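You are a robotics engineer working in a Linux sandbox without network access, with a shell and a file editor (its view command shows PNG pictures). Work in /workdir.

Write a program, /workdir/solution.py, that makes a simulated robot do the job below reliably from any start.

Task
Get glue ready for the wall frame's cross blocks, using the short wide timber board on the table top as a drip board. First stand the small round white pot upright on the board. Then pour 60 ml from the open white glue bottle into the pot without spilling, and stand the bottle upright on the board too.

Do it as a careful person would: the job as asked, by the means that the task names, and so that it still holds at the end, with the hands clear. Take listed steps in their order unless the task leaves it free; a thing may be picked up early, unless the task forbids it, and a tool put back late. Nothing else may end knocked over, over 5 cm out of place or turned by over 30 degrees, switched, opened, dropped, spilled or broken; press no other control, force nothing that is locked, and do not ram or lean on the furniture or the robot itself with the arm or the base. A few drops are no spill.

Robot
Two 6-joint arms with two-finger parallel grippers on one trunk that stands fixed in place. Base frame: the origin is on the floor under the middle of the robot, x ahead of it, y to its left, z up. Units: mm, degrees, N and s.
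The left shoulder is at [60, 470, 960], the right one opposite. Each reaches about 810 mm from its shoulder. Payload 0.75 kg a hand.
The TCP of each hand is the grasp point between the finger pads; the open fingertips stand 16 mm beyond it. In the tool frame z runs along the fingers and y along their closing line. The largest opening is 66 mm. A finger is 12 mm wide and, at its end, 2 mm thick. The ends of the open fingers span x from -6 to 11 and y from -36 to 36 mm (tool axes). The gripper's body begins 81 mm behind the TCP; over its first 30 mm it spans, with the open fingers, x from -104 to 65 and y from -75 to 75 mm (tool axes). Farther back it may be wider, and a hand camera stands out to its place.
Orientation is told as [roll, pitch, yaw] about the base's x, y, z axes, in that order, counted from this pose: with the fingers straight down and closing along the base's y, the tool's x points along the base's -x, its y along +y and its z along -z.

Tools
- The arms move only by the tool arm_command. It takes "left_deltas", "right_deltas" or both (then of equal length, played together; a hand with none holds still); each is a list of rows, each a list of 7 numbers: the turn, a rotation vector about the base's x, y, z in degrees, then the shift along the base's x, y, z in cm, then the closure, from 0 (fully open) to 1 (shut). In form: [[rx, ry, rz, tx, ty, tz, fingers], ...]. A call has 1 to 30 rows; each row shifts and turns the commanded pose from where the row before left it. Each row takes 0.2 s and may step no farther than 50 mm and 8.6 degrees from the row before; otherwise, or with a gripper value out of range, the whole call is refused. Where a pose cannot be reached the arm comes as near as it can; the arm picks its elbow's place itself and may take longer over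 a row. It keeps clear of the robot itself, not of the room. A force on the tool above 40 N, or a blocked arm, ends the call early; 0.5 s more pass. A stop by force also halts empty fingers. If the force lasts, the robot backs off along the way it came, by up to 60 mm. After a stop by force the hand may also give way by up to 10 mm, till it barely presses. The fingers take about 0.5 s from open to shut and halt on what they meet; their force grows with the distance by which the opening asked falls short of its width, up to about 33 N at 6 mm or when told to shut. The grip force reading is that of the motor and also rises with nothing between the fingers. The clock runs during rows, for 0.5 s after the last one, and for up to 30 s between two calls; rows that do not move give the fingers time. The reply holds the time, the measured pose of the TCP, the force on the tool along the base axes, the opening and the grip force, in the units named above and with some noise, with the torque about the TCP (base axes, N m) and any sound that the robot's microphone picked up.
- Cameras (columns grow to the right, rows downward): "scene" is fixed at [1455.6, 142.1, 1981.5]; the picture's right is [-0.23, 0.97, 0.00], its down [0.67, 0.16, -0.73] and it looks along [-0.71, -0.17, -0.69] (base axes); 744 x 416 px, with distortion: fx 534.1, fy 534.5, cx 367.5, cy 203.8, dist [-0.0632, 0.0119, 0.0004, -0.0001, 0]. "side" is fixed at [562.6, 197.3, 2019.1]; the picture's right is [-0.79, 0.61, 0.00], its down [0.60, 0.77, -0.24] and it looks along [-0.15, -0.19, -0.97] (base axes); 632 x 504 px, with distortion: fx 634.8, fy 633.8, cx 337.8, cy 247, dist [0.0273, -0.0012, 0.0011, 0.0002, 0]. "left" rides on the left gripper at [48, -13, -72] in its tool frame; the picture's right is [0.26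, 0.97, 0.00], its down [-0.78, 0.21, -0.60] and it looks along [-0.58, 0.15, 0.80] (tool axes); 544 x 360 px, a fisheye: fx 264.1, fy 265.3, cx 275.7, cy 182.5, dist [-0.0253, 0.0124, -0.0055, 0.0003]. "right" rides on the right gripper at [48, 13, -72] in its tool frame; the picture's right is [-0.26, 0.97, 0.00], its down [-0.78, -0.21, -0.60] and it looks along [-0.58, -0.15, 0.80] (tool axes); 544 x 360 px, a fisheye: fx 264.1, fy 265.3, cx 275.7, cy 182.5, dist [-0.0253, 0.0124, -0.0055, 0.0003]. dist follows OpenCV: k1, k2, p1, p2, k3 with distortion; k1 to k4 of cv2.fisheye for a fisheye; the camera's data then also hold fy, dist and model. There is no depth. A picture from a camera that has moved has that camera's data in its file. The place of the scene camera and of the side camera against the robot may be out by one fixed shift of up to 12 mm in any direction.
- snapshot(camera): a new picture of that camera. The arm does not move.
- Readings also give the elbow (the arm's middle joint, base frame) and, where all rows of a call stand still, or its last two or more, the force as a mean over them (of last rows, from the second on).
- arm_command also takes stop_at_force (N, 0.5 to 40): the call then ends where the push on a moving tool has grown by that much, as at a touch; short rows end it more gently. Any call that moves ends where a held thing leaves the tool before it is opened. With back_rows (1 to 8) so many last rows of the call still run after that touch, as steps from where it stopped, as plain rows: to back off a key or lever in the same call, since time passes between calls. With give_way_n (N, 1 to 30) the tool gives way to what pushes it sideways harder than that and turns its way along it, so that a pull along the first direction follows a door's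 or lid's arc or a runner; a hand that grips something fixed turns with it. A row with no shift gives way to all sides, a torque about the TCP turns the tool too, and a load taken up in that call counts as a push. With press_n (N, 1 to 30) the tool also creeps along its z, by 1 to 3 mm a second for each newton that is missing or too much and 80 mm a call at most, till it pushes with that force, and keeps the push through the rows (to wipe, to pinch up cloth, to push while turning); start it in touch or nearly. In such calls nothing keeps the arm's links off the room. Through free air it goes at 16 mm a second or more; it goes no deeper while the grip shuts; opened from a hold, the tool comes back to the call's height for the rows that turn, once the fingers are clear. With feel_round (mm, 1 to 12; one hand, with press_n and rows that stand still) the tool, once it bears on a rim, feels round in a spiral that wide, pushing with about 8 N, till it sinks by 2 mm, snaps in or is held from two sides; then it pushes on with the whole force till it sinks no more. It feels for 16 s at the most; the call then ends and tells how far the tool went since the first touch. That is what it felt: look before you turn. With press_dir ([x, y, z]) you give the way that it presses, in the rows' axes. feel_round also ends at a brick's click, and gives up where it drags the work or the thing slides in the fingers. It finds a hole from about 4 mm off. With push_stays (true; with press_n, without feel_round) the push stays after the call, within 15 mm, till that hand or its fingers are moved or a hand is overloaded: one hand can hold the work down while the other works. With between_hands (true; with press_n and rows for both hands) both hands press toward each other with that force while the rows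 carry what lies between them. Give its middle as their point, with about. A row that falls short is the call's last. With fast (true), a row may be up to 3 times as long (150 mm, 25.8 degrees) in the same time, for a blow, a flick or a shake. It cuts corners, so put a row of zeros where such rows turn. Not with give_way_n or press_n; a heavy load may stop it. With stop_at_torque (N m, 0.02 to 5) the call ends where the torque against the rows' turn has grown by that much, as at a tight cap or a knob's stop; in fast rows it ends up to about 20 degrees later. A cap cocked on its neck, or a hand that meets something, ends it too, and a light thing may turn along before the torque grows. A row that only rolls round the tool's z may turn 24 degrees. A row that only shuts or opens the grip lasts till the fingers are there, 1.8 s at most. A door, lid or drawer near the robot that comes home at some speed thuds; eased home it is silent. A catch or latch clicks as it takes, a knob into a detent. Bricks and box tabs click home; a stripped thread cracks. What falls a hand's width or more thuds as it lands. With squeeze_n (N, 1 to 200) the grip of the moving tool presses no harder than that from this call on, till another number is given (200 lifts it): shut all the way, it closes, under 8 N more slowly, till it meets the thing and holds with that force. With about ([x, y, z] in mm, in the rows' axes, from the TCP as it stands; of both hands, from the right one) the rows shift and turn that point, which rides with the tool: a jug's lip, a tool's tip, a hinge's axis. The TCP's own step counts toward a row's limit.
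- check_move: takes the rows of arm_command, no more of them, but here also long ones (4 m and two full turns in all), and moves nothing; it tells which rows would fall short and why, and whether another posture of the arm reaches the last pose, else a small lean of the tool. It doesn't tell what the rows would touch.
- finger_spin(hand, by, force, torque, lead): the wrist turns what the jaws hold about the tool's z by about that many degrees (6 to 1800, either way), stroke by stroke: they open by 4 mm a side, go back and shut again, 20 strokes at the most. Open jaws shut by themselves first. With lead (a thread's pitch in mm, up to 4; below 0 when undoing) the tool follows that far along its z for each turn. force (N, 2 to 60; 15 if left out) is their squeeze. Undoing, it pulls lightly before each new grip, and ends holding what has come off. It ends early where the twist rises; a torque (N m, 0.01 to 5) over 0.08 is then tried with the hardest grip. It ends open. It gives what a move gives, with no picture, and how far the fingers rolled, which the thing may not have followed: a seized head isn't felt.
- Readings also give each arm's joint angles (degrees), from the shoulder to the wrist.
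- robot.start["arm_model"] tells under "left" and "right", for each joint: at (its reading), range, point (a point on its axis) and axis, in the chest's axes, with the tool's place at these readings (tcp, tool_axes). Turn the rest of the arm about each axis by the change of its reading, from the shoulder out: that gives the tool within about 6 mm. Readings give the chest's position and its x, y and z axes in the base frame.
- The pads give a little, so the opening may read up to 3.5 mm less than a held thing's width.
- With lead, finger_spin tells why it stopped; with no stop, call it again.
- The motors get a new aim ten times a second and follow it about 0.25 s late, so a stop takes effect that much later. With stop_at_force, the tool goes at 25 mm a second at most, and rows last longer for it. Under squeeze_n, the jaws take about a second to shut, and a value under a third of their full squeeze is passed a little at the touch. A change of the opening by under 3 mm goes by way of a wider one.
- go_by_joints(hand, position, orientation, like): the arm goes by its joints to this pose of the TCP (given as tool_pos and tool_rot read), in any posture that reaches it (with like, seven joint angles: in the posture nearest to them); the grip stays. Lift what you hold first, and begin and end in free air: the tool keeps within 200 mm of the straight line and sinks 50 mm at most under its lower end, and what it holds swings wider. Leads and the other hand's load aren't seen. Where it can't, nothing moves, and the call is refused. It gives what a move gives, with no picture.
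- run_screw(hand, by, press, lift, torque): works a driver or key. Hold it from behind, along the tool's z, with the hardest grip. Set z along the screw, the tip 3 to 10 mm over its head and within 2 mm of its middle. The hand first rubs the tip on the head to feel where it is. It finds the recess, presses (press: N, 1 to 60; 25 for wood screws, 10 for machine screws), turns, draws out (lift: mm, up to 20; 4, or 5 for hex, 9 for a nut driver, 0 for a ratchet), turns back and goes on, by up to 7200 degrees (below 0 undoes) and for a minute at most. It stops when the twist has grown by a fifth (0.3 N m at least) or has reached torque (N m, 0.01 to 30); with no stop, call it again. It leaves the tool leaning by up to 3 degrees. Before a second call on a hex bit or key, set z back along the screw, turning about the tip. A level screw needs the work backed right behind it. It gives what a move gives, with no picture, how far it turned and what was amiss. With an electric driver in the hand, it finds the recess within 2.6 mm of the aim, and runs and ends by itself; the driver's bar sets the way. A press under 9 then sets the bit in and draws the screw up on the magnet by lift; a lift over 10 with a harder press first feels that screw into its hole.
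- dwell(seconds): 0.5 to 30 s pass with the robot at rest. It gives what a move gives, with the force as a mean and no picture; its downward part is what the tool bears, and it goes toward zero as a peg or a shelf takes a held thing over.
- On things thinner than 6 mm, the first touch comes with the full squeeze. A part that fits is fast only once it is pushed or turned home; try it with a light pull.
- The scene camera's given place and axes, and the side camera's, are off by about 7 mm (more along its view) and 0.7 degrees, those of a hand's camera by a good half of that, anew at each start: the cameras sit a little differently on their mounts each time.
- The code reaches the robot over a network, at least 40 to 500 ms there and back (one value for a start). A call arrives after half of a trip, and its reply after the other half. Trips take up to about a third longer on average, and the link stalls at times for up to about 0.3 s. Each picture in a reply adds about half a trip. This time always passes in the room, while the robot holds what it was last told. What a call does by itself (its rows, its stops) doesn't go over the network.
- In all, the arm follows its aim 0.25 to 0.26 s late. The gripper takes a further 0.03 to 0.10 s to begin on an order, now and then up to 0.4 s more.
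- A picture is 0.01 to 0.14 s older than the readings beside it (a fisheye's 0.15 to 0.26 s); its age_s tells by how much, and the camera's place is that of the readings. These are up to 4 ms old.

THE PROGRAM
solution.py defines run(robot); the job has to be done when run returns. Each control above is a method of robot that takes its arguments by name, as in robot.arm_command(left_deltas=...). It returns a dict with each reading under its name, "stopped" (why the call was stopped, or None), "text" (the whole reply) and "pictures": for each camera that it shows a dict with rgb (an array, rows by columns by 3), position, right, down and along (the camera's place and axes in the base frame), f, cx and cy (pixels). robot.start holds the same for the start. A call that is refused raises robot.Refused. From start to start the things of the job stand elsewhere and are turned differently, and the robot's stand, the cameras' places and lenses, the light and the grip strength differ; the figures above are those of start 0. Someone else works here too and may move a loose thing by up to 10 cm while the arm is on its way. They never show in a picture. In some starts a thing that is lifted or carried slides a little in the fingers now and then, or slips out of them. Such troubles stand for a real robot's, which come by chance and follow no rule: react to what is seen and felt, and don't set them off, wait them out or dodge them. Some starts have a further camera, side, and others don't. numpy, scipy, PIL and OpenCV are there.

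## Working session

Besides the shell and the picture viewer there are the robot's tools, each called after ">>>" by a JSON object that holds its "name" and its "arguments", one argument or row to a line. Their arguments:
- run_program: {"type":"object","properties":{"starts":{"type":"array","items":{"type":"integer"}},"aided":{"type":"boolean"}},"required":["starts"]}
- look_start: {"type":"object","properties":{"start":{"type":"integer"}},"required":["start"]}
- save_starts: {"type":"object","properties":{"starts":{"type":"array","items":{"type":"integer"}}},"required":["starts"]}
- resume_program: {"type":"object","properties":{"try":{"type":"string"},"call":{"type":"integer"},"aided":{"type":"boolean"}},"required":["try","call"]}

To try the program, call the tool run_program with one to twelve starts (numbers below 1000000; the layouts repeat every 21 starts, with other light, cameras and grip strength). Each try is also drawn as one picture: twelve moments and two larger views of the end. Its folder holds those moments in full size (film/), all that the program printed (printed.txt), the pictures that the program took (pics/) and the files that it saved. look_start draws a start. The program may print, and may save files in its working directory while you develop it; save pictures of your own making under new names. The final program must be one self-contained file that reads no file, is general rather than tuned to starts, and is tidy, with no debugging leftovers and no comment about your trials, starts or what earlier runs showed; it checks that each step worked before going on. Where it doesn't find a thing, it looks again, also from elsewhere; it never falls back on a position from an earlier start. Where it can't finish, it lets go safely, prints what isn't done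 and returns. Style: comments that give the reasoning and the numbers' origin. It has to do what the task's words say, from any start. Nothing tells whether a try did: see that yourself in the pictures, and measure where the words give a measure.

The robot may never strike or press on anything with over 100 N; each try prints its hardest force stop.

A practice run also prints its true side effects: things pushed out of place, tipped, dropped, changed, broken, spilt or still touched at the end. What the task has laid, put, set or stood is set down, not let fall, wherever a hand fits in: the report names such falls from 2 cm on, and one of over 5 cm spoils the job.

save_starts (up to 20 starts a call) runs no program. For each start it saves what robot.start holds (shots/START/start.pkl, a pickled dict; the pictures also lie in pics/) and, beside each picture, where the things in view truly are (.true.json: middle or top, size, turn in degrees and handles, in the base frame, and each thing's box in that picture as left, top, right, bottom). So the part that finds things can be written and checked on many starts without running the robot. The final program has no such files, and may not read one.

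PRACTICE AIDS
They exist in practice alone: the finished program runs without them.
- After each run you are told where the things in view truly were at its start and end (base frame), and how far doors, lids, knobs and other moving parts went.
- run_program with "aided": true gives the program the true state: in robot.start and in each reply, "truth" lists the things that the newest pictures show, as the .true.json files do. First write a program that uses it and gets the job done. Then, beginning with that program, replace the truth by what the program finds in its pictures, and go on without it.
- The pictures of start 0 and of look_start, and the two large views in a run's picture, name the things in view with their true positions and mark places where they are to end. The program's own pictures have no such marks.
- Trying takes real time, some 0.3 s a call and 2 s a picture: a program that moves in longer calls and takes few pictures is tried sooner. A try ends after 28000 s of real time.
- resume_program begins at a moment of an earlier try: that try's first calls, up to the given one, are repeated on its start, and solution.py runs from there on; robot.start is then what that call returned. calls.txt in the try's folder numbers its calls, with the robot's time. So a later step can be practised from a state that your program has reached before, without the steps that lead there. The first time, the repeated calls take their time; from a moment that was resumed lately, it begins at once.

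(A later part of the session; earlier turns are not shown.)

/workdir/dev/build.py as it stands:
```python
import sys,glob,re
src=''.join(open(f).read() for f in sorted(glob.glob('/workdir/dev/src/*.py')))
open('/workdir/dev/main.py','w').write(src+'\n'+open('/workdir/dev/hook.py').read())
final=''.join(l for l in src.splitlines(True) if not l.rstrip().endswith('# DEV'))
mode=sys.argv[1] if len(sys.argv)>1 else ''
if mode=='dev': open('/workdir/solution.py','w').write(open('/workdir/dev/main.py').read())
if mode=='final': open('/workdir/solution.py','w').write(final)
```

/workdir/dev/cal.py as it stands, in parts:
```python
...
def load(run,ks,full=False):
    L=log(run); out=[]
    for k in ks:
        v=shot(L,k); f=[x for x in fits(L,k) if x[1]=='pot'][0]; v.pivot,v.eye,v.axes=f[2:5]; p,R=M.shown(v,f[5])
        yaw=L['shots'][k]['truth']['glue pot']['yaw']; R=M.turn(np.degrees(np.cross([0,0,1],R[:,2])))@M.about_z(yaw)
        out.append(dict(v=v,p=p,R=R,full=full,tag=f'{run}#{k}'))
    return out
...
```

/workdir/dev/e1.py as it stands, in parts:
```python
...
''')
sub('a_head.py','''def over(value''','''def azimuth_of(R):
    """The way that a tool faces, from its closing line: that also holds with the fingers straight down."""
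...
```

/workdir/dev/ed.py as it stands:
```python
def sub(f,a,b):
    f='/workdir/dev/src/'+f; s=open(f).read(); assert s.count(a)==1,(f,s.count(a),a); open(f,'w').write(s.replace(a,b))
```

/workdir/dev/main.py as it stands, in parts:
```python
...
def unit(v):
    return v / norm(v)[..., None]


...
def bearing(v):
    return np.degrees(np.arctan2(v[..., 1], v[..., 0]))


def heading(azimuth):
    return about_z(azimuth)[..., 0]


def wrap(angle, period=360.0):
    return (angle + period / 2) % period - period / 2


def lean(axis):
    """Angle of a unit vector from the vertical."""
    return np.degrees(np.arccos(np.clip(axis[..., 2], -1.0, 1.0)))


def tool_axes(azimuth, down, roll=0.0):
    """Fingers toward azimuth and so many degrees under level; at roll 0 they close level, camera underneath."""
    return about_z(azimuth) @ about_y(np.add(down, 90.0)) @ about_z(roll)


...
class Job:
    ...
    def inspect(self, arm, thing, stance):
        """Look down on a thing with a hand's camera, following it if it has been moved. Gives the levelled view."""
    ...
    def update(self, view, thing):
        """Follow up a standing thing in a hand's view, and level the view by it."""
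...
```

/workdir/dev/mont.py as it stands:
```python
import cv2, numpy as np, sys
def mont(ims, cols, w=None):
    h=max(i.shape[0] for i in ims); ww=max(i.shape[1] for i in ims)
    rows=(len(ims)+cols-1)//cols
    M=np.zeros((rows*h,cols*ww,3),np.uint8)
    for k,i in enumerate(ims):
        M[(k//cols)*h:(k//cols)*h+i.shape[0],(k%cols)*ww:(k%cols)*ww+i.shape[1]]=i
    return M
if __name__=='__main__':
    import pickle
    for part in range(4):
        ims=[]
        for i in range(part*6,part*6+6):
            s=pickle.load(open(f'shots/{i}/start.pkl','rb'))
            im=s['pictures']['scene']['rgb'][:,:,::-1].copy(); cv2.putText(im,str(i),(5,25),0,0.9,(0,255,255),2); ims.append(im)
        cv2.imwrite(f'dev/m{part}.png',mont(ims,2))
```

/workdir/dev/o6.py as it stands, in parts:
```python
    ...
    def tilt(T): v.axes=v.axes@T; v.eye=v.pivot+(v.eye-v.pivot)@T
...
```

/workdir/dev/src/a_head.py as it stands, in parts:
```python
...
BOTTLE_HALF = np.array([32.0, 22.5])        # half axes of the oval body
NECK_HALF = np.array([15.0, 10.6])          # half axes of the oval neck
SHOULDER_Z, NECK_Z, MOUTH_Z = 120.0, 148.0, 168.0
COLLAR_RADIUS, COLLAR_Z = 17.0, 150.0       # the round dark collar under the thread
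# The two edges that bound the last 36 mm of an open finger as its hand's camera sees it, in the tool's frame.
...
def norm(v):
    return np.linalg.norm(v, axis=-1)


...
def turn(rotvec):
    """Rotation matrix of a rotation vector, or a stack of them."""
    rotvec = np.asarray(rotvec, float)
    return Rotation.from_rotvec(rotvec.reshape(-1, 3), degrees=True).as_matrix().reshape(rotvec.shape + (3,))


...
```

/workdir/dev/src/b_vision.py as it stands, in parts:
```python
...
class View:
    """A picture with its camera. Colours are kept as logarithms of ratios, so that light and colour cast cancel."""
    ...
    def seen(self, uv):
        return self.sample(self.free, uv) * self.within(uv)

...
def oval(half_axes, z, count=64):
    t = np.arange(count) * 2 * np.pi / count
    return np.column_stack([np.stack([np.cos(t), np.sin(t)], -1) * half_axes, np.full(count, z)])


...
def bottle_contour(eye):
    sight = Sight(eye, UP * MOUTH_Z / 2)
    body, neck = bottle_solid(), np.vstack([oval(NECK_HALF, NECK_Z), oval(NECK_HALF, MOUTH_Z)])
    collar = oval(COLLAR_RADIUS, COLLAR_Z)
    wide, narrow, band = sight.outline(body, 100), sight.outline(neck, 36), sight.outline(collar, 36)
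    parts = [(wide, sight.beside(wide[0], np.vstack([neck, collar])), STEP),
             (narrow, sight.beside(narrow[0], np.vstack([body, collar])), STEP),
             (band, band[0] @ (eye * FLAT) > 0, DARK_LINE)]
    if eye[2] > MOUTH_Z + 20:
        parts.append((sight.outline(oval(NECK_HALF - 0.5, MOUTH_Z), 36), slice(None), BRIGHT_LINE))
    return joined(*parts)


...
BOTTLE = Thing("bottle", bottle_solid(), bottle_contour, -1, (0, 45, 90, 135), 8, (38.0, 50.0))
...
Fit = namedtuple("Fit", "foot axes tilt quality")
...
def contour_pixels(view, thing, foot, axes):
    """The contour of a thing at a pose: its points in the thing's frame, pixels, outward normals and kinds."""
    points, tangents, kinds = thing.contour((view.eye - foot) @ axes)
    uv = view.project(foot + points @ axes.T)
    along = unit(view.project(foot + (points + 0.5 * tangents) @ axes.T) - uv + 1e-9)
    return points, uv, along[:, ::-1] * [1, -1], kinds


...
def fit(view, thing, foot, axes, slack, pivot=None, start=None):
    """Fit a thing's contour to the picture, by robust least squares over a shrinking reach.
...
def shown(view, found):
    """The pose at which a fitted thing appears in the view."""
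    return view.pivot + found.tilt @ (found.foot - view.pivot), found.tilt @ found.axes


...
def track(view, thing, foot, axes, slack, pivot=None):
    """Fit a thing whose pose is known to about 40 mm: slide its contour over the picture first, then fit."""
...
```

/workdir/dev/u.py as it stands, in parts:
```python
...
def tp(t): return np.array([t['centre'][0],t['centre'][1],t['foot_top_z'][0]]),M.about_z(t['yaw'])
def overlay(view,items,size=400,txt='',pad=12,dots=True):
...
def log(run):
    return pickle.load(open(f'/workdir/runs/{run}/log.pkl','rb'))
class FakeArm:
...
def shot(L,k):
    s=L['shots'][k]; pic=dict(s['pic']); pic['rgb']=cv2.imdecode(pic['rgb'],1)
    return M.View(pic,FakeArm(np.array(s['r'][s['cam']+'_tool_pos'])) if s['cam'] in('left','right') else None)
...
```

View /workdir/dev/v.png

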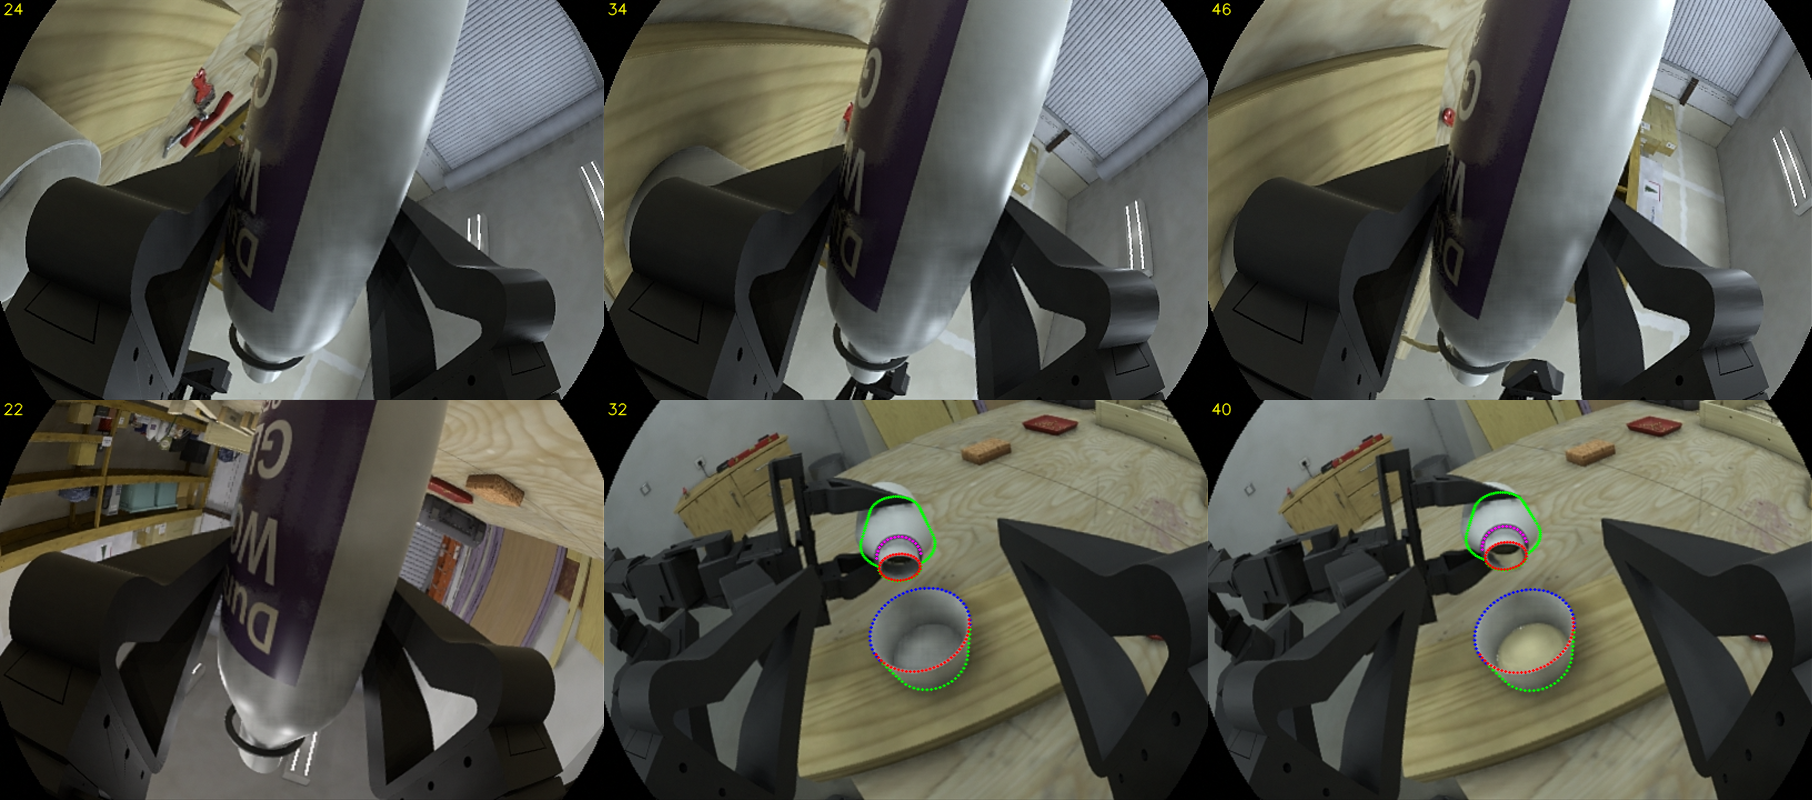

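```bash
cd /workdir/dev; cat > h1.py <<'E'
# collect pouring sequences
from u import *
from scipy.spatial.transform import Rotation
import os
seqs={}
for d in sorted(glob.glob('/workdir/runs/0[12]*')):
    run=os.path.basename(d)
    if int(run[:3])<int(sys.argv[1]) or not os.path.exists(d+'/log.pkl'): continue
    L=log(run); cur=None; down=None; n=0
    for e in L['trace']:
        if e[0]=='note' and e[2][0]=='plan bottle': down=e[2][1][2]; cur=None
        if e[0]=='fit' and e[3]=='pot': potfit=(e[1],M.Fit(*e[7]))
        if e[0]=='fit' and e[3]=='bottle' and e[2].startswith('held') and potfit[0]==e[1] and len(e)>8:
            s=L['shots'][e[1]]; r=s['r']
            R=Rotation.from_euler('xyz',r['left_tool_rot'],degrees=True).as_matrix()@M.FINGERS_DOWN
            if M.lean(-R[:,0])<45 or not s['truth']: continue
            if cur is None: cur=dict(down=down,error=e[8]-r['left_tool_pos'],items=[]); seqs[f'{run}_{n}']=cur; n+=1
            cur['items'].append(dict(k=e[1],pic=s['pic'],cam=e[4:7],p=np.array(r['left_tool_pos']),R=R,bottle=s['truth']['glue bottle'],pot=s['truth']['glue pot'],potfoot=potfit[1].foot,old=(M.Fit(*e[7]),e[8])))
print({k:len(v['items']) for k,v in seqs.items()})
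print(cur['items'][-1]['bottle'])
pickle.dump(seqs,open('pours.pkl','wb'))
E
python3 h1.py 19; ls -la pours.pkl
```

```text
{'019_start0_0': 18, '019_start2_0': 19, '019_start5_0': 16, '019_start9_0': 13, '020_start13_0': 16, '020_start14_0': 15, '020_start2_0': 18, '020_start6_0': 13, '020_start9_0': 13, '021_start12_0': 14, '021_start15_0': 34, '021_start18_0': 17, '021_start19_0': 14, '021_start20_0': 17, '021_start3_0': 6, '021_start4_0': 18, '021_start7_0': 14, '022_start1_0': 17, '022_start15_0': 15, '022_start19_0': 18, '022_start3_0': 16, '023_start10_0': 16, '023_start8_0': 14, '024_start10_0': 16, '024_start11_0': 15, '024_start16_0': 17, '024_start17_0': 14, '025_start1_0': 16, '025_start10_0': 17, '025_start11_0': 14, '025_start15_0': 11, '025_start3_0': 12, '025_start6_0': 13, '026_start10_0': 14, '026_start43_0': 13, '026_start45_0': 16, '026_start48_0': 13, '026_start53_0': 15, '026_start57_0': 16}
{'name': 'glue bottle', 'centre': [547.0, -56.0, 1064.0], 'size': [64.0, 45.0, 168.0], 'yaw': -34.0, 'tilt': 81, 'foot_top_z': [1024.0, 1104.0]}
-rw-r--r-- 1 agent agent 162046773 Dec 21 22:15 pours.pkl
```

```bash
cd /workdir/dev; cat > h2.py <<'E'
from u import *
M.note=lambda *a:None; M.judge=lambda *a:None
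seqs=pickle.load(open('pours.pkl','rb'))
def view_of(it):
    pic=dict(it['pic']); pic['rgb']=cv2.imdecode(pic['rgb'],1)
    v=M.View(pic,FakeArm(it['p'])); v.pivot,v.eye,v.axes=it['cam']; return v
def true_pose(it,down):
    b=it['bottle']; A=it['R']@M.tool_axes(0.,down).T
    el=np.arcsin(A[2,0]); yaw=M.bearing(A[:,0])+M.wrap(b['yaw']-M.bearing(A[:,0]),180.)
    x=M.heading(yaw)*np.cos(el)+M.UP*np.sin(el); t=np.radians(b['tilt'])
    az=yaw-90-np.degrees(np.arcsin(np.clip(np.tan(el)/np.tan(t),-1,1)))
    z=M.heading(az)*np.sin(t)+M.UP*np.cos(t)
    off=it['potfoot']*M.FLAT+M.BOARD_Z*M.UP-tp(it['pot'])[0]
    return np.array(b['centre'])+off-84*z,np.column_stack([x,np.cross(z,x),z])
def errs(it,down,foot,axes):
    tf,ta=true_pose(it,down); d=foot+168*axes[:,2]-tf-168*ta[:,2]; a=M.unit(ta[:,2]*M.FLAT)
    return np.array([d@a,d@np.cross(M.UP,a),d[2],M.lean(axes[:,2])-it['bottle']['tilt'],M.wrap(M.bearing(axes[:,2])-M.bearing(ta[:,2]))])
def summary(E):
    A=np.vstack(list(E.values()))
    print('n',len(A),'mean',A.mean(0),'std',A.std(0)); print('p95',np.percentile(np.abs(A),95,axis=0),'max',np.abs(A).max(0))
if __name__=='__main__':
    E={}
    for name,s in seqs.items():
        e=[]
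        for it in s['items']:
            f,pv=it['old']; e.append([*errs(it,s['down'],pv+f.tilt@(f.foot-pv),f.tilt@f.axes),100*f.quality])
        E[name]=e=np.array(e); print(name,'first',e[0],'mean',e.mean(0),'max',np.abs(e).max(0)[:5])
    summary(E)
    # orientation of truth against nominal
    T=[]
    for name,s in seqs.items():
        t=[]
        for it in s['items']:
            tf,ta=true_pose(it,s['down']); A=it['R']@M.tool_axes(0.,s['down']).T
            t.append([M.lean(ta[:,2])-M.lean(A[:,2]),M.wrap(M.bearing(ta[:,2])-M.bearing(A[:,2])),*(tf+90*ta[:,2]-it['p']-s['error'])])
        t=np.array(t); print(name,t[0],t[-1],t.std(0)); T.append(t)
    T=np.vstack(T); print(T.mean(0),T.std(0))
E
python3 h2.py
```

```text
019_start0_0 first [-2.  -0.1 -8.9  7.   1.4 32.3] mean [-9.5 -4.5 -8.6  1.  -1.3 39.1] max [13.8  6.1 12.   7.   2.7]
019_start2_0 first [12.7  9.1 -3.5  3.9  6.8 30. ] mean [-10.1  -7.8  -9.7   1.4   2.5  35.5] max [14.1 10.1 12.4  3.9  6.8]
019_start5_0 first [-10.2  -4.7  -3.6  -0.7  -4.   43.2] mean [-10.6  -4.8 -10.9   1.7  -3.   32.7] max [13.   6.2 14.1  2.7  4.1]
019_start9_0 first [-1.6  0.6  1.2 -2.   0.1 43.2] mean [-11.3  -1.7  -8.7  -3.4  -0.6  36.5] max [14.9  3.  11.5  7.1  1.4]
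020_start13_0 first [-9.   3.4 -3.1 -0.7  5.2 51. ] mean [-12.8   1.7 -11.    1.7   3.6  38.6] max [16.1  5.4 15.5  2.8  6.4]
020_start14_0 first [-8.4  4.4 -3.3  0.1 -0.3 44.7] mean [-12.3   1.8  -9.6   1.3  -1.9  41.3] max [14.3  4.4 12.3  2.7  3. ]
020_start2_0 first [12.6  6.2 -4.3  3.4  5.9 28.9] mean [-10.3  -7.1  -9.8   1.3   2.7  36. ] max [15.2  9.5 12.4  3.4  5.9]
020_start6_0 first [-4.8  2.4 -2.9  0.3 -0.4 42.4] mean [-10.4  -2.7 -10.7   1.7  -2.2  31.7] max [12.4  4.6 13.5  2.7  3.3]
020_start9_0 first [-5.5 -0.2 -2.3 -0.4  0.7 45.2] mean [-12.   -2.  -11.3   1.5  -0.   34.7] max [16.2  2.5 15.6  2.7  0.7]
021_start12_0 first [-7.7 -4.4 -1.4 -0.8 -0.3 42.5] mean [-11.5  -7.5 -10.6   1.7  -0.5  43. ] max [13.7  9.3 13.8  2.9  1.3]
021_start15_0 first [-13.9  14.9   2.4  -1.1   1.4  21.8] mean [-35.8  -0.2 -44.2 -13.9  -5.4  14.5] max [58.6 32.8 60.9 20.9 24.7]
021_start18_0 first [11.6 -0.2  4.5  0.2 -2.2 26.2] mean [-10.1  -1.4 -11.1   1.8  -0.3  33.2] max [13.8  2.6 14.9  2.8  2.2]
021_start19_0 first [-12.9  -8.5  -5.   -0.7  -3.4  46.2] mean [-12.6  -7.  -10.9   1.3  -1.6  40.8] max [14.1  8.5 14.2  2.5  4.6]
021_start20_0 first [-5.5 -2.5 -5.   1.5 -1.5 27.8] mean [-11.   -4.8 -10.1   1.4  -2.1  35.5] max [14.3  6.5 12.1  2.3  4.8]
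021_start3_0 first [41.6  8.3  2.  11.1  5.5 20.8] mean [28.4  4.5 -2.4  9.9  1.1 23.4] max [41.6 11.9 14.4 11.3 10.2]
021_start4_0 first [10.5  3.9  1.5  0.9  3.  33.4] mean [-10.6  -3.1 -10.2   1.6   2.3  40.4] max [13.9  5.6 14.2  2.7  3.1]
021_start7_0 first [-7.   3.  -1.9 -1.2  0.4 48.1] mean [-9.  -0.7 -7.8  0.6 -1.  37.4] max [11.5  3.  11.   1.8  2.1]
022_start1_0 first [-10.   -4.1  -4.9  -0.2   3.2  52.7] mean [-12.3  -3.4 -11.9   1.5   3.1  39.3] max [16.1  5.3 17.6  3.   4.5]
022_start15_0 first [-6.1  7.1 -1.5 -3.4  1.2 36. ] mean [-15.1   0.2 -12.3  -2.2  -3.1  36.6] max [21.7  7.1 16.5  6.8  4.5]
022_start19_0 first [-13.7 -10.5  -5.7   0.   -4.5  48.2] mean [-14.2 -10.1 -11.4   1.4  -2.9  40.7] max [15.9 11.4 13.9  2.4  6. ]
022_start3_0 first [-8.2 -0.4 -5.1 -0.1  0.  54.5] mean [-8.6 -1.  -7.7  0.7 -0.2 41.2] max [14.4  2.4 12.5  2.7  0.8]
023_start10_0 first [ 4.3  0.1 -1.1  1.7  1.4 37.4] mean [-9.2 -3.6 -9.4  1.2  0.7 42.6] max [13.   4.8 13.1  2.1  1.5]
023_start8_0 first [-8.4 -1.2 -4.  -0.1  1.1 52.8] mean [-12.2  -2.4  -9.5   1.3   1.1  44.8] max [15.4  4.  12.6  2.4  1.4]
024_start10_0 first [ 8.5 -0.3  0.9 -0.3  0.9 36. ] mean [-10.9  -5.6 -11.1   1.2   0.1  44.2] max [13.7  6.9 14.7  2.4  1.7]
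024_start11_0 first [-8.7 -3.8 -3.9 -0.7 -0.1 52.5] mean [-10.8  -3.9 -10.2   1.    0.2  42.6] max [13.5  5.  14.2  2.4  1.4]
024_start16_0 first [-11.8  -5.6  -4.7  -0.5  -2.2  44.6] mean [-8.5 -3.7 -6.6  0.4 -0.4 41.8] max [12.7  5.6 11.7  1.3  2.2]
024_start17_0 first [-7.6 -3.  -4.  -0.5 -0.4 56.2] mean [-12.4  -3.9 -11.    1.1  -0.1  39.8] max [14.7  4.7 13.9  2.5  0.9]
025_start1_0 first [-9.2  7.3 -5.1 -0.4 12.  55.2] mean [-11.8   1.8 -10.3  -0.6   6.8  41.7] max [14.8  9.  13.7  7.2 12.2]
025_start10_0 first [11.   2.3 -2.8 -0.   2.  20.7] mean [-10.4  -6.5 -10.5   1.1  -0.3  41. ] max [14.4  8.2 15.6  3.5  2.4]
025_start11_0 first [-7.2 -2.7 -3.4 -1.1 -0.1 54.4] mean [-11.3  -4.  -10.5  -1.4   0.2  40.7] max [15.1  5.6 14.8  8.8  1.6]
025_start15_0 first [-5.5  5.8 -1.4 -3.5  1.5 35.5] mean [-12.9   0.6 -10.5  -2.7  -2.8  34.1] max [16.6  5.8 13.6  5.4  5.1]
025_start3_0 first [-7.4  1.1 -2.9 -1.3  0.7 49.5] mean [-11.6  -0.7  -8.8  -3.   -0.8  40.7] max [15.1  2.1 10.4  6.6  1.9]
025_start6_0 first [-12.1  -1.6  -6.7   1.5   0.1  42. ] mean [-13.   -3.5 -12.    1.9  -2.1  32.5] max [14.7  5.3 14.5  2.5  3.4]
026_start10_0 first [-6.2 -5.6 -3.2 -0.5 -2.2 51. ] mean [-12.   -5.1  -9.3  -3.4  -0.7  37.6] max [15.7  6.3 13.7  8.   2.2]
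026_start43_0 first [-7.8  6.2 -4.7 -0.7 10.  52.7] mean [-12.    1.7 -10.1  -4.5   4.7  38.1] max [14.   6.4 12.1  8.4 10. ]
026_start45_0 first [-7.5 -2.3 -4.3 -0.8 -1.7 49.6] mean [-10.8  -3.7  -8.5  -2.4  -1.2  42.1] max [14.3  5.9 13.   6.6  2.4]
026_start48_0 first [-10.4  -3.9  -5.9  -0.3  -2.2  39.1] mean [-13.5  -6.4 -13.3   1.9  -2.2  35.5] max [15.9  7.7 15.2  2.9  3. ]
026_start53_0 first [-9.4 -5.8 -6.  -4.7  6.1 30.8] mean [-11.4  -4.9 -10.3  -2.5   1.1  36.8] max [13.4  6.9 13.5  8.7  6.1]
026_start57_0 first [-3.5  9.5 -4.  -0.3  3.5 34.3] mean [-17.8  -6.8 -14.4 -11.    2.8  31.2] max [44.2 17.  27.3 19.6  4.3]
n 603 mean [-12.5  -3.3 -12.1  -0.7  -0.2  37. ] std [8.6 5.5 9.9 4.8 4.3 8.3]
p95 [33.3 10.9 22.2 14.5 10.  48.9] max [58.6 32.8 60.9 20.9 24.7 56.2]
019_start0_0 [ -4.8  -1.    0.3   7.3 -12.4] [-7.6 -3.2  0.9  8.3 -6.7] [1.  0.8 0.5 0.7 1.8]
019_start2_0 [ -1.4  -1.3 -34.4  17.9   9.2] [ -1.2  -1.9 -32.5  16.3  14. ] [0.3 0.5 0.7 0.7 2.3]
019_start5_0 [ 2.4  1.1  7.5  0.1 14.8] [ 0.9 -2.9  5.2  0.6 19.7] [0.8 1.1 1.3 1.2 1.4]
019_start9_0 [ 3.2 -1.  -4.9 31.2 -5.1] [ 2.7  0.3 -4.7 30.8 -4. ] [0.2 0.6 0.3 0.3 0.5]
020_start13_0 [ 0.5 -4.6 -3.9 16.4  4.7] [ 0.9 -1.4 -4.2 15.1  6.9] [0.3 1.2 0.4 0.4 0.9]
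020_start14_0 [-1.  -0.1  3.6  2.8 -4.1] [-1.1  0.9  4.1  3.4 -3.7] [0.2 0.5 0.4 0.4 0.5]
020_start2_0 [ -1.5  -0.5 -30.7  22.9   5.4] [ -1.   -1.5 -27.6  22.   13.7] [0.3 0.5 1.1 0.5 3.2]
020_start6_0 [ 0.  -2.8  6.5 -8.   0.9] [ 0.7 -1.   5.7 -8.9  0.6] [0.3 0.8 0.3 0.4 0.5]
020_start9_0 [ 2.8 -2.1 -5.7 28.7 -3.9] [ 1.1 -2.9 -9.6 31.3 -3.9] [0.4 0.5 1.  0.8 0.8]
021_start12_0 [ 3.  -1.7 10.9  2.9 18.6] [ 3.3 -1.6 11.3  1.3 19.3] [0.3 0.2 0.4 0.7 0.5]
021_start15_0 [ 1.1 -3.9  2.3 -4.7 10.6] [  1.6  -3.6  16.5 -10.3  11.9] [0.3 0.3 6.  2.3 1.2]
021_start18_0 [ -4.7   0.3   7.7  23.3 -17.9] [-4.5 -0.6 14.9 24.3 -6.3] [0.2 0.4 2.3 0.8 4.7]
021_start19_0 [-1.5 -0.7  0.6  5.6 -0.1] [-0.1 -4.   0.2  6.2  2. ] [0.6 1.1 0.4 0.5 0.8]
021_start20_0 [-0.6 -1.2  2.  -1.3  5. ] [-1.3 -4.7  2.1  0.2  7.6] [0.4 0.9 0.6 0.4 0.9]
021_start3_0 [ -9.2  -4.6  17.8  27.9 -29.7] [ -9.2  -5.6  18.9  30.1 -27. ] [0.3 0.5 0.5 1.2 2. ]
021_start4_0 [ -0.7  -0.1 -17.5  26.8  -4.9] [ -1.   -0.4 -16.9  26.1  -3.1] [0.4 0.3 0.6 0.6 1. ]
021_start7_0 [ -0.8  -1.4   1.8   3.5 -11.5] [-1.4 -0.2  3.4  2.9 -9.6] [0.3 0.6 0.5 0.3 0.6]
022_start1_0 [ -3.8  -2.2   4.1  20.4 -13.6] [-4.3  0.1  8.1 23.9 -7.4] [0.4 1.2 1.2 1.4 2.4]
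022_start15_0 [  1.2  -2.5   8.1 -18.7  10.9] [  0.5  -3.1   8.9 -17.4  10.9] [0.3 0.4 0.4 0.5 0.7]
022_start19_0 [-0.6 -0.1 -1.3  5.5  0.5] [-0.8 -1.5  0.6  8.2  4.2] [0.4 1.2 0.5 0.7 1. ]
022_start3_0 [-5.2 -0.2  1.4  3.6 -6.7] [-5.6  0.2  4.1  7.3 -4. ] [0.4 0.3 1.2 1.5 1.3]
023_start10_0 [ 0.3 -0.8 -3.5 34.4 -2.9] [ 1.1 -1.5  1.1 34.7  5.8] [0.3 0.4 1.5 0.5 3.7]
023_start8_0 [ 2.7 -2.7 -9.9  2.9 -5.6] [ 2.3 -2.3 -7.7  3.8  1.8] [0.3 0.3 1.2 0.6 3.1]
024_start10_0 [ 2.7 -3.3 -8.4 30.2  4.3] [ 2.7 -4.  -4.6 29.4 11.6] [0.2 0.5 1.3 0.6 2.8]
024_start11_0 [ 6.6 -5.5 10.9 22.4 16.1] [ 6.2 -5.4 11.3 20.9 20.1] [0.3 0.3 0.6 0.5 1.5]
024_start16_0 [-3.   1.9 -3.5 11.6 -3.3] [-2.5 -1.  -0.9 12.1  2.4] [0.3 0.8 1.3 0.4 2.4]
024_start17_0 [-1.5 -1.2 -0.6 15.5  2.2] [-1.7 -1.4  0.7 16.4  6.4] [0.3 0.4 0.8 0.4 1.6]
025_start1_0 [ -3.1 -10.4  -5.2  18.6  -8.6] [-3.7 -5.1 -5.4 20.6 -4.1] [0.5 1.8 0.8 0.9 1.7]
025_start10_0 [  3.7  -3.1 -15.9  20.6   5.9] [ 3.2 -3.8 -8.8 23.2 14.7] [0.3 0.5 2.1 1.1 2.7]
025_start11_0 [ 7.8 -3.6  5.6  9.  18.9] [ 7.6 -4.   1.6  6.  16.4] [0.3 0.4 1.  0.9 0.8]
025_start15_0 [  1.4  -2.8   1.5 -27.1  14.2] [  0.8  -2.4   2.5 -25.4  12.2] [0.3 0.5 0.6 0.6 0.8]
025_start3_0 [-4.3 -0.7 -4.2 -5.4 -0.8] [-5.4  0.3 -4.4 -6.2 -2.1] [0.3 0.4 0.3 0.5 1.1]
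025_start6_0 [ 1.  -1.3 -8.  -0.6  4.5] [ 0.7 -0.4 -8.7 -1.2  2.4] [0.2 0.5 0.3 0.4 0.7]
026_start10_0 [  3.2   0.5 -10.3  -2.5   1.8] [  2.8  -1.8 -10.5  -3.2   1.7] [0.2 0.8 0.3 0.4 0.4]
026_start43_0 [ -4.   -8.4   0.4  -1.5 -12.1] [ -4.8  -3.8   0.5  -2.5 -10.2] [0.4 1.5 0.4 0.4 0.7]
026_start45_0 [-5.6 -0.6  0.2 -9.1 -2.7] [-7.6 -1.1 -3.  -5.   0.6] [0.5 0.5 0.9 0.8 0.8]
026_start48_0 [ 0.8  0.7 -1.   3.3  7.1] [ 1.   1.6 -1.7  4.   6.2] [0.3 0.4 0.4 0.3 0.6]
026_start53_0 [  6.6  -7.7 -10.1   5.7  19.2] [  7.1  -8.1 -11.3   2.7  21. ] [0.3 0.4 0.8 0.9 0.7]
026_start57_0 [  0.4  -2.7  12.  -17.1  11.4] [  0.1  -3.5  12.1 -19.7  14.2] [0.3 0.5 0.5 1.2 1.8]
[-0.2 -2.2 -1.1  8.1  3.9] [ 3.5  2.1 11.  14.6  9.5]
```

```bash
cd /workdir/dev; cat > h3.py <<'E'
from h2 import *
ims=[]
for a in sys.argv[1:]:
    name,j=a.split(':'); s=seqs[name]; it=s['items'][int(j)]; v=view_of(it)
    tf,ta=true_pose(it,s['down'])
    f=M.fit(v,M.BOTTLE,tf,ta,(12,12,10,1,1,2),tf+90*ta[:,2]); p,R=tf+90*ta[:,2]+f.tilt@(f.foot-tf-90*ta[:,2]),f.tilt@f.axes
    print(a,errs(it,s['down'],p,R),f.quality)
    ims+=[overlay(v,[(M.BOTTLE,tf,ta)],450,a+' true'),overlay(v,[(M.BOTTLE,p,R)],450,'fit')]
cv2.imwrite('v.png',mont(ims,4))
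E
python3 h3.py 026_start48_0:6 026_start45_0:8 025_start6_0:6 024_start17_0:9 026_start57_0:0 026_start57_0:3
```

```text
026_start48_0:6 [-0.8  1.2 -2.1  0.3 -0. ] 0.243526605147285
026_start45_0:8 [-5.  -1.8 -5.7  1.  -0.1] 0.3343900114278807
025_start6_0:6 [-1.4  1.8 -1.8 -0.2 -0. ] 0.25452612104444006
024_start17_0:9 [-6.9 -2.8 -6.   0.6 -0. ] 0.3479241483005677
026_start57_0:0 [-3.9  6.8 -4.4 -0.1  0.1] 0.3495534637636639
026_start57_0:3 [-15.8   2.5 -12.2  -1.4  -0.2] 0.30289556375335097
```

View /workdir/dev/v.png

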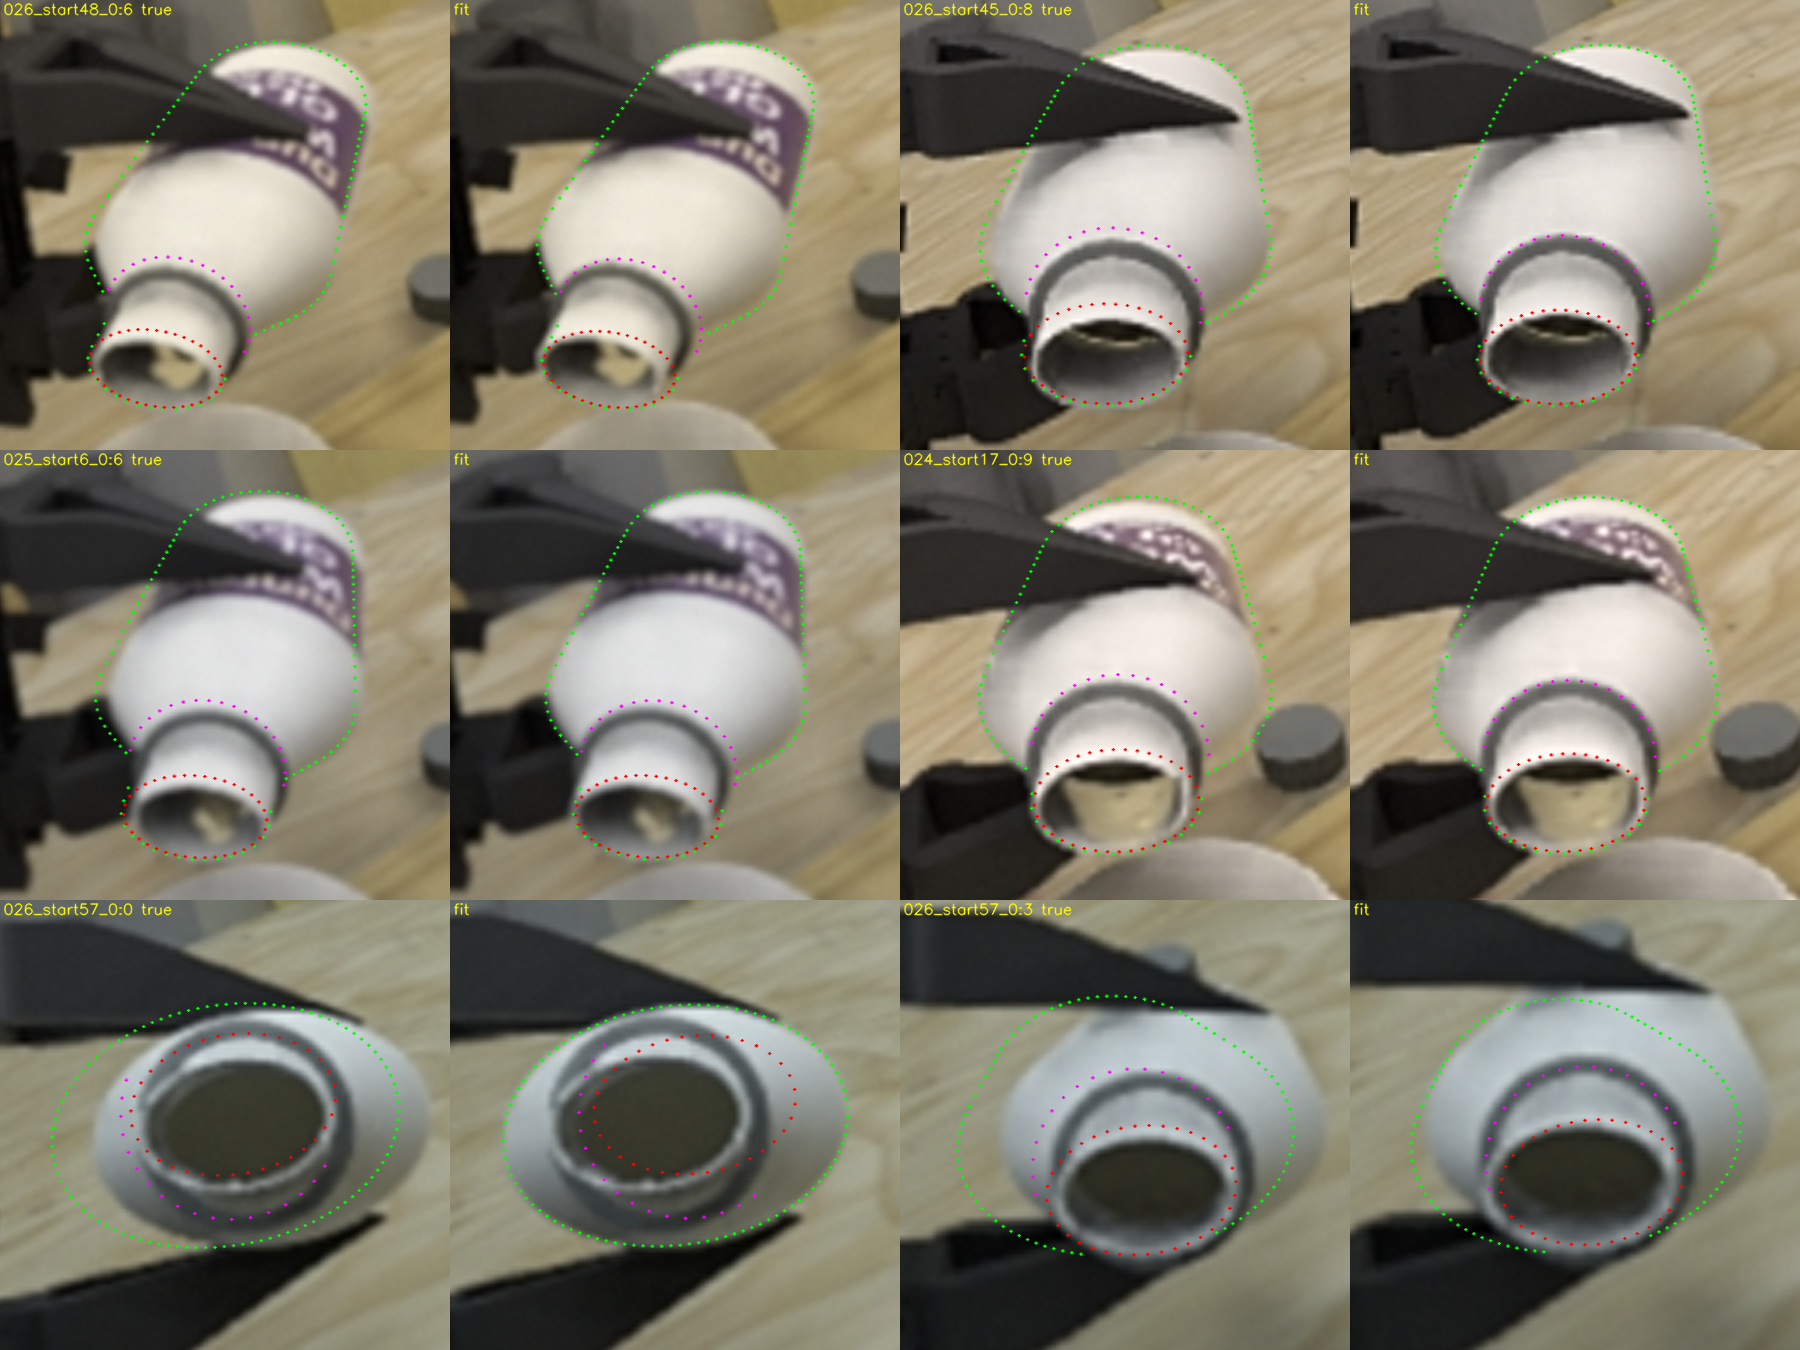

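```bash
cd /workdir/dev; cat > h4.py <<'E'
from h2 import *
import os
rng=np.random.default_rng(0)
cases=[]
for name,s in seqs.items():
    if name in('021_start15_0','021_start3_0','026_start57_0'): continue
    for j in (0,4,len(s['items'])-3):
        it=s['items'][j]; f,pv=it['old']
        if abs(M.lean((f.tilt@f.axes)[:,2])-it['bottle']['tilt'])>3.5 or f.quality<.3: continue
        v=view_of(it); v.lens={k:x for k,x in v.lens.items() if k!='rgb'}; v.timber=v.smooth=None
        cases.append(['pour',v,pv+f.tilt@(f.foot-pv),f.tilt@f.axes,it,s['down']])
del seqs
for d in sorted(glob.glob('/workdir/runs/02[456]*')):
    L=log(os.path.basename(d))
    for e in L['trace']:
        if e[0]=='fit' and e[3]=='bottle' and e[2].split()[0] in('inspect','update','on') and e[7][3]>.33:
            v=shot(L,e[1]); v.pivot,v.eye,v.axes=e[4:7]; F=M.Fit(*e[7]); v.lens={k:x for k,x in v.lens.items() if k!='rgb'}; v.timber=v.smooth=None
            cases.append([e[2].split()[0],v,*M.shown(v,F),None,None])
print(len(cases))
P=dict(sh=120.,mz=134.,ms=.735,nz=148.,nx=15.,ny=10.6,inset=.5,cr=17.,cz=150.,fz=0.)
def setp(P):
    M.NECK_HALF=np.array([P['nx'],P['ny']]); M.COLLAR_RADIUS=P['cr']; M.COLLAR_Z=P['cz']; M.NECK_Z=P['nz']
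    solid=np.vstack([M.oval(M.BOTTLE_HALF,P['fz']),M.oval(M.BOTTLE_HALF,P['sh']),M.oval(M.BOTTLE_HALF*P['ms'],P['mz']),M.oval(M.NECK_HALF,P['nz'])])
    M.bottle_solid=lambda:solid; M.INSET=P['inset']
import inspect
exec(inspect.getsource(M.bottle_contour).replace('NECK_HALF - 0.5','NECK_HALF - INSET'),M.__dict__)
T=M.BOTTLE._replace(contour=M.bottle_contour)
def ev(P,keep=False):
    setp(P); Q={}; E=[]
    for c in cases:
        pv=c[2]+90*c[3][:,2]; f=M.fit(c[1],T,c[2],c[3],(12,12,12,4,4,6),pv); Q.setdefault(c[0],[]).append(f.quality)
        p,R=pv+f.tilt@(f.foot-pv),f.tilt@f.axes
        if keep: c[2:4]=p,R
        if c[4]: E.append(errs(c[4],c[5],p,R))
    if keep: print({k:round(float(np.mean(q)),3) for k,q in Q.items()},np.mean(E,0),np.std(E,0),{k:round(x,2) for k,x in P.items()},flush=True)
    return np.mean(np.concatenate(list(Q.values())))
ev(P,True)
P.update(sh=114.,mz=130.,ms=.85,cr=16.,nx=14.3,ny=10.); ev(P,True); best=ev(P,True)
steps=dict(cr=.5,nx=.4,ny=.4,sh=4,ms=.03,nz=2,inset=.3,cz=1,fz=1.5)
for it in range(3):
    for k,st in steps.items():
        for sg in (1,-1):
            q=ev({**P,k:P[k]+sg*st})
            if q>best: best=q; P[k]+=sg*st; break
    best=ev(P,True)
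E
time python3 h4.py
```

```text
171
{'pour': 0.413, 'inspect': 0.401, 'update': 0.422, 'on': 0.408} [-10.7  -3.1  -8.6   0.7  -0.1] [4.3 3.8 4.1 1.3 2.8] {'sh': 120.0, 'mz': 134.0, 'ms': 0.73, 'nz': 148.0, 'nx': 15.0, 'ny': 10.6, 'inset': 0.5, 'cr': 17.0, 'cz': 150.0, 'fz': 0.0}
{'pour': 0.437, 'inspect': 0.394, 'update': 0.435, 'on': 0.414} [-4.3 -1.7 -4.3  0.2  0.2] [3.4 3.4 2.8 1.1 2.8] {'sh': 114.0, 'mz': 130.0, 'ms': 0.85, 'nz': 148.0, 'nx': 14.3, 'ny': 10.0, 'inset': 0.5, 'cr': 16.0, 'cz': 150.0, 'fz': 0.0}
{'pour': 0.439, 'inspect': 0.394, 'update': 0.437, 'on': 0.414} [-3.8 -1.5 -3.9  0.1  0.3] [3.3 3.3 2.6 1.1 2.8] {'sh': 114.0, 'mz': 130.0, 'ms': 0.85, 'nz': 148.0, 'nx': 14.3, 'ny': 10.0, 'inset': 0.5, 'cr': 16.0, 'cz': 150.0, 'fz': 0.0}
{'pour': 0.467, 'inspect': 0.402, 'update': 0.457, 'on': 0.432} [-4.2 -1.2 -3.6 -0.   0.3] [2.7 3.1 1.7 1.1 2.8] {'sh': 118.0, 'mz': 130.0, 'ms': 0.82, 'nz': 146.0, 'nx': 14.3, 'ny': 10.4, 'inset': 0.5, 'cr': 15.5, 'cz': 151.0, 'fz': 1.5}
{'pour': 0.468, 'inspect': 0.407, 'update': 0.46, 'on': 0.433} [-4.1 -1.1 -3.5  0.1  0.3] [2.6 3.  1.6 1.  2.9] {'sh': 118.0, 'mz': 130.0, 'ms': 0.79, 'nz': 148.0, 'nx': 14.3, 'ny': 10.4, 'inset': 0.5, 'cr': 15.5, 'cz': 151.0, 'fz': 3.0}
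{'pour': 0.471, 'inspect': 0.405, 'update': 0.461, 'on': 0.432} [-4.  -1.1 -3.5  0.1  0.3] [2.6 2.9 1.6 1.  3. ] {'sh': 118.0, 'mz': 130.0, 'ms': 0.76, 'nz': 148.0, 'nx': 14.3, 'ny': 10.4, 'inset': 0.5, 'cr': 15.5, 'cz': 151.0, 'fz': 3.0}
real	5m45.289s
user	5m37.220s
sys	0m4.672s
```

```bash
cd /workdir/dev; python3 - <<'E'
from ed import sub
sub('a_head.py','NECK_HALF = np.array([15.0, 10.6]) ','NECK_HALF = np.array([14.3, 10.3]) ')
sub('a_head.py','120.0, 148.0, 168.0','118.0, 148.0, 168.0')
sub('a_head.py','17.0, 150.0 ','15.5, 151.0 ')
E
python3 build.py; cat > h5.py <<'E'
from h2 import *
# all starts per picture, from the true place with a typical error
out={}
names=[n for i,n in enumerate(seqs) if i%2==int(sys.argv[1])]
for name in names:
    s=seqs[name]; err=s['error'].copy()
    for j,it in enumerate(s['items'][:6]):
        if j in (2,4): continue
        v=view_of(it); A=it['R']@M.tool_axes(0.,s['down']).T; pv=it['p']+err; foot=pv-90*A[:,2]-4*A[:,0]
        res=[]
        for a,b in [(0,0),(5,0),(-5,0),(0,6),(0,-6)]:
            sw=M.turn(a*it['R'][:,2]+b*it['R'][:,1]); t=time.time()
            f=M.track(v,M.BOTTLE,pv+sw@(foot-pv),sw@A,(12,12,10,5,5,8),pv)
            p,R=pv+f.tilt@(f.foot-pv),f.tilt@f.axes
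            uv=M.contour_pixels(v,M.BOTTLE,p,R)[1]; sn=v.seen(uv).mean()
            res.append([*errs(it,s['down'],p,R),f.quality,f.quality*max(sn,.6),time.time()-t])
        out[name,j]=np.array(res)
pickle.dump(out,open(f'h5_{sys.argv[1]}.pkl','wb'))
E
export OMP_NUM_THREADS=1; time (python3 h5.py 0 & python3 h5.py 1; wait)
cat > h6.py <<'E'
from u import *
out={**pickle.load(open('h5_0.pkl','rb')),**pickle.load(open('h5_1.pkl','rb'))}
np.set_printoptions(precision=2)
for j in (0,1,3,5):
  for tag,sel in (('first',lambda r:0),('3 qual',lambda r:r[:3,5].argmax()),('quality',lambda r:r[:,5].argmax()),('support',lambda r:r[:,6].argmax())):
    A=np.array([r[sel(r)] for (n,k),r in out.items() if k==j])
    bad=(M.norm(A[:,:3]-[-4,-1,-3.5])>10)|(np.abs(A[:,3])>3.5)
    print(j,tag,'mean',A.mean(0),'std',A.std(0)[:6],'bad',bad.sum(),np.sort(A[bad,5]),'good q min',np.sort(A[~bad,5])[:3])
E
python3 h6.py
```

```text
0 first mean [-1.66  0.43 -1.5  -0.25  1.16  0.46  0.34  0.38] std [7.62 5.06 2.06 2.55 3.38 0.1 ] bad 8 [0.19 0.21 0.3  0.34 0.37 0.37 0.42 0.6 ] good q min [0.28 0.35 0.4 ]
0 3 qual mean [-1.6   0.37 -1.84  0.27  0.91  0.47  0.35  0.37] std [7.99 5.33 1.73 2.57 3.15 0.09] bad 6 [0.22 0.29 0.29 0.37 0.37 0.6 ] good q min [0.35 0.37 0.4 ]
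0 quality mean [-1.85  0.11 -2.21  0.46  0.48  0.48  0.36  0.38] std [8.24 5.05 2.17 2.51 3.91 0.09] bad 5 [0.22 0.29 0.3  0.42 0.6 ] good q min [0.37 0.37 0.4 ]
0 support mean [-1.88  0.01 -2.17  0.4   0.36  0.48  0.36  0.38] std [8.16 4.94 2.31 2.25 3.87 0.09] bad 5 [0.22 0.29 0.3  0.42 0.6 ] good q min [0.37 0.37 0.4 ]
1 first mean [-4.49  2.93 -1.81  0.07  0.98  0.45  0.33  0.35] std [ 7.74 10.03  4.27  2.8   3.32  0.12] bad 9 [0.15 0.16 0.2  0.24 0.31 0.34 0.35 0.36 0.55] good q min [0.35 0.39 0.39]
1 3 qual mean [-3.58  0.17 -2.91  0.02  0.54  0.48  0.35  0.36] std [7.11 5.42 1.54 2.37 3.37 0.09] bad 6 [0.24 0.27 0.32 0.35 0.37 0.55] good q min [0.32 0.35 0.39]
1 quality mean [-3.77 -0.58 -3.13  0.22 -0.21  0.49  0.36  0.36] std [7.27 4.63 1.93 2.08 3.91 0.08] bad 5 [0.24 0.27 0.37 0.42 0.55] good q min [0.32 0.39 0.4 ]
1 support mean [-3.77 -0.56 -3.12  0.22 -0.19  0.49  0.36  0.36] std [7.27 4.62 1.93 2.08 3.92 0.08] bad 5 [0.24 0.27 0.37 0.42 0.55] good q min [0.32 0.39 0.4 ]
3 first mean [-4.12 -0.16 -3.19 -0.42  1.38  0.43  0.31  0.37] std [8.33 4.28 3.23 2.85 2.71 0.09] bad 6 [0.19 0.26 0.27 0.29 0.37 0.4 ] good q min [0.33 0.35 0.37]
3 3 qual mean [-4.3  -0.68 -3.98  0.03  1.37  0.45  0.33  0.37] std [7.39 3.83 2.31 3.02 2.91 0.07] bad 5 [0.21 0.32 0.35 0.37 0.38] good q min [0.36 0.39 0.39]
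3 quality mean [-3.36 -0.62 -3.48  0.22  0.75  0.46  0.33  0.37] std [5.8  4.18 1.98 1.38 3.88 0.06] bad 2 [0.22 0.39] good q min [0.36 0.39 0.39]
3 support mean [-3.85 -0.76 -3.48 -0.07  0.24  0.46  0.33  0.38] std [7.27 3.95 2.71 0.6  3.2  0.06] bad 2 [0.21 0.37] good q min [0.36 0.39 0.39]
5 first mean [-3.3  -0.76 -3.   -0.29  1.67  0.42  0.31  0.38] std [4.89 2.54 3.91 3.44 2.3  0.08] bad 6 [0.26 0.26 0.28 0.29 0.37 0.39] good q min [0.3  0.32 0.32]
5 3 qual mean [-3.75 -0.92 -3.75  0.49  1.52  0.44  0.32  0.37] std [4.52 2.55 3.   2.87 2.4  0.07] bad 4 [0.26 0.28 0.31 0.39] good q min [0.32 0.32 0.34]
5 quality mean [-4.02 -0.98 -3.89 -0.19  0.47  0.45  0.33  0.37] std [5.07 2.88 3.43 1.45 2.7  0.06] bad 3 [0.32 0.32 0.39] good q min [0.34 0.35 0.37]
5 support mean [-3.95 -0.98 -3.83 -0.27  0.35  0.45  0.33  0.37] std [5.07 2.85 3.45 1.72 2.51 0.06] bad 3 [0.32 0.32 0.39] good q min [0.34 0.35 0.37]
real	2m32.408s
user	4m42.152s
sys	0m8.718s
```

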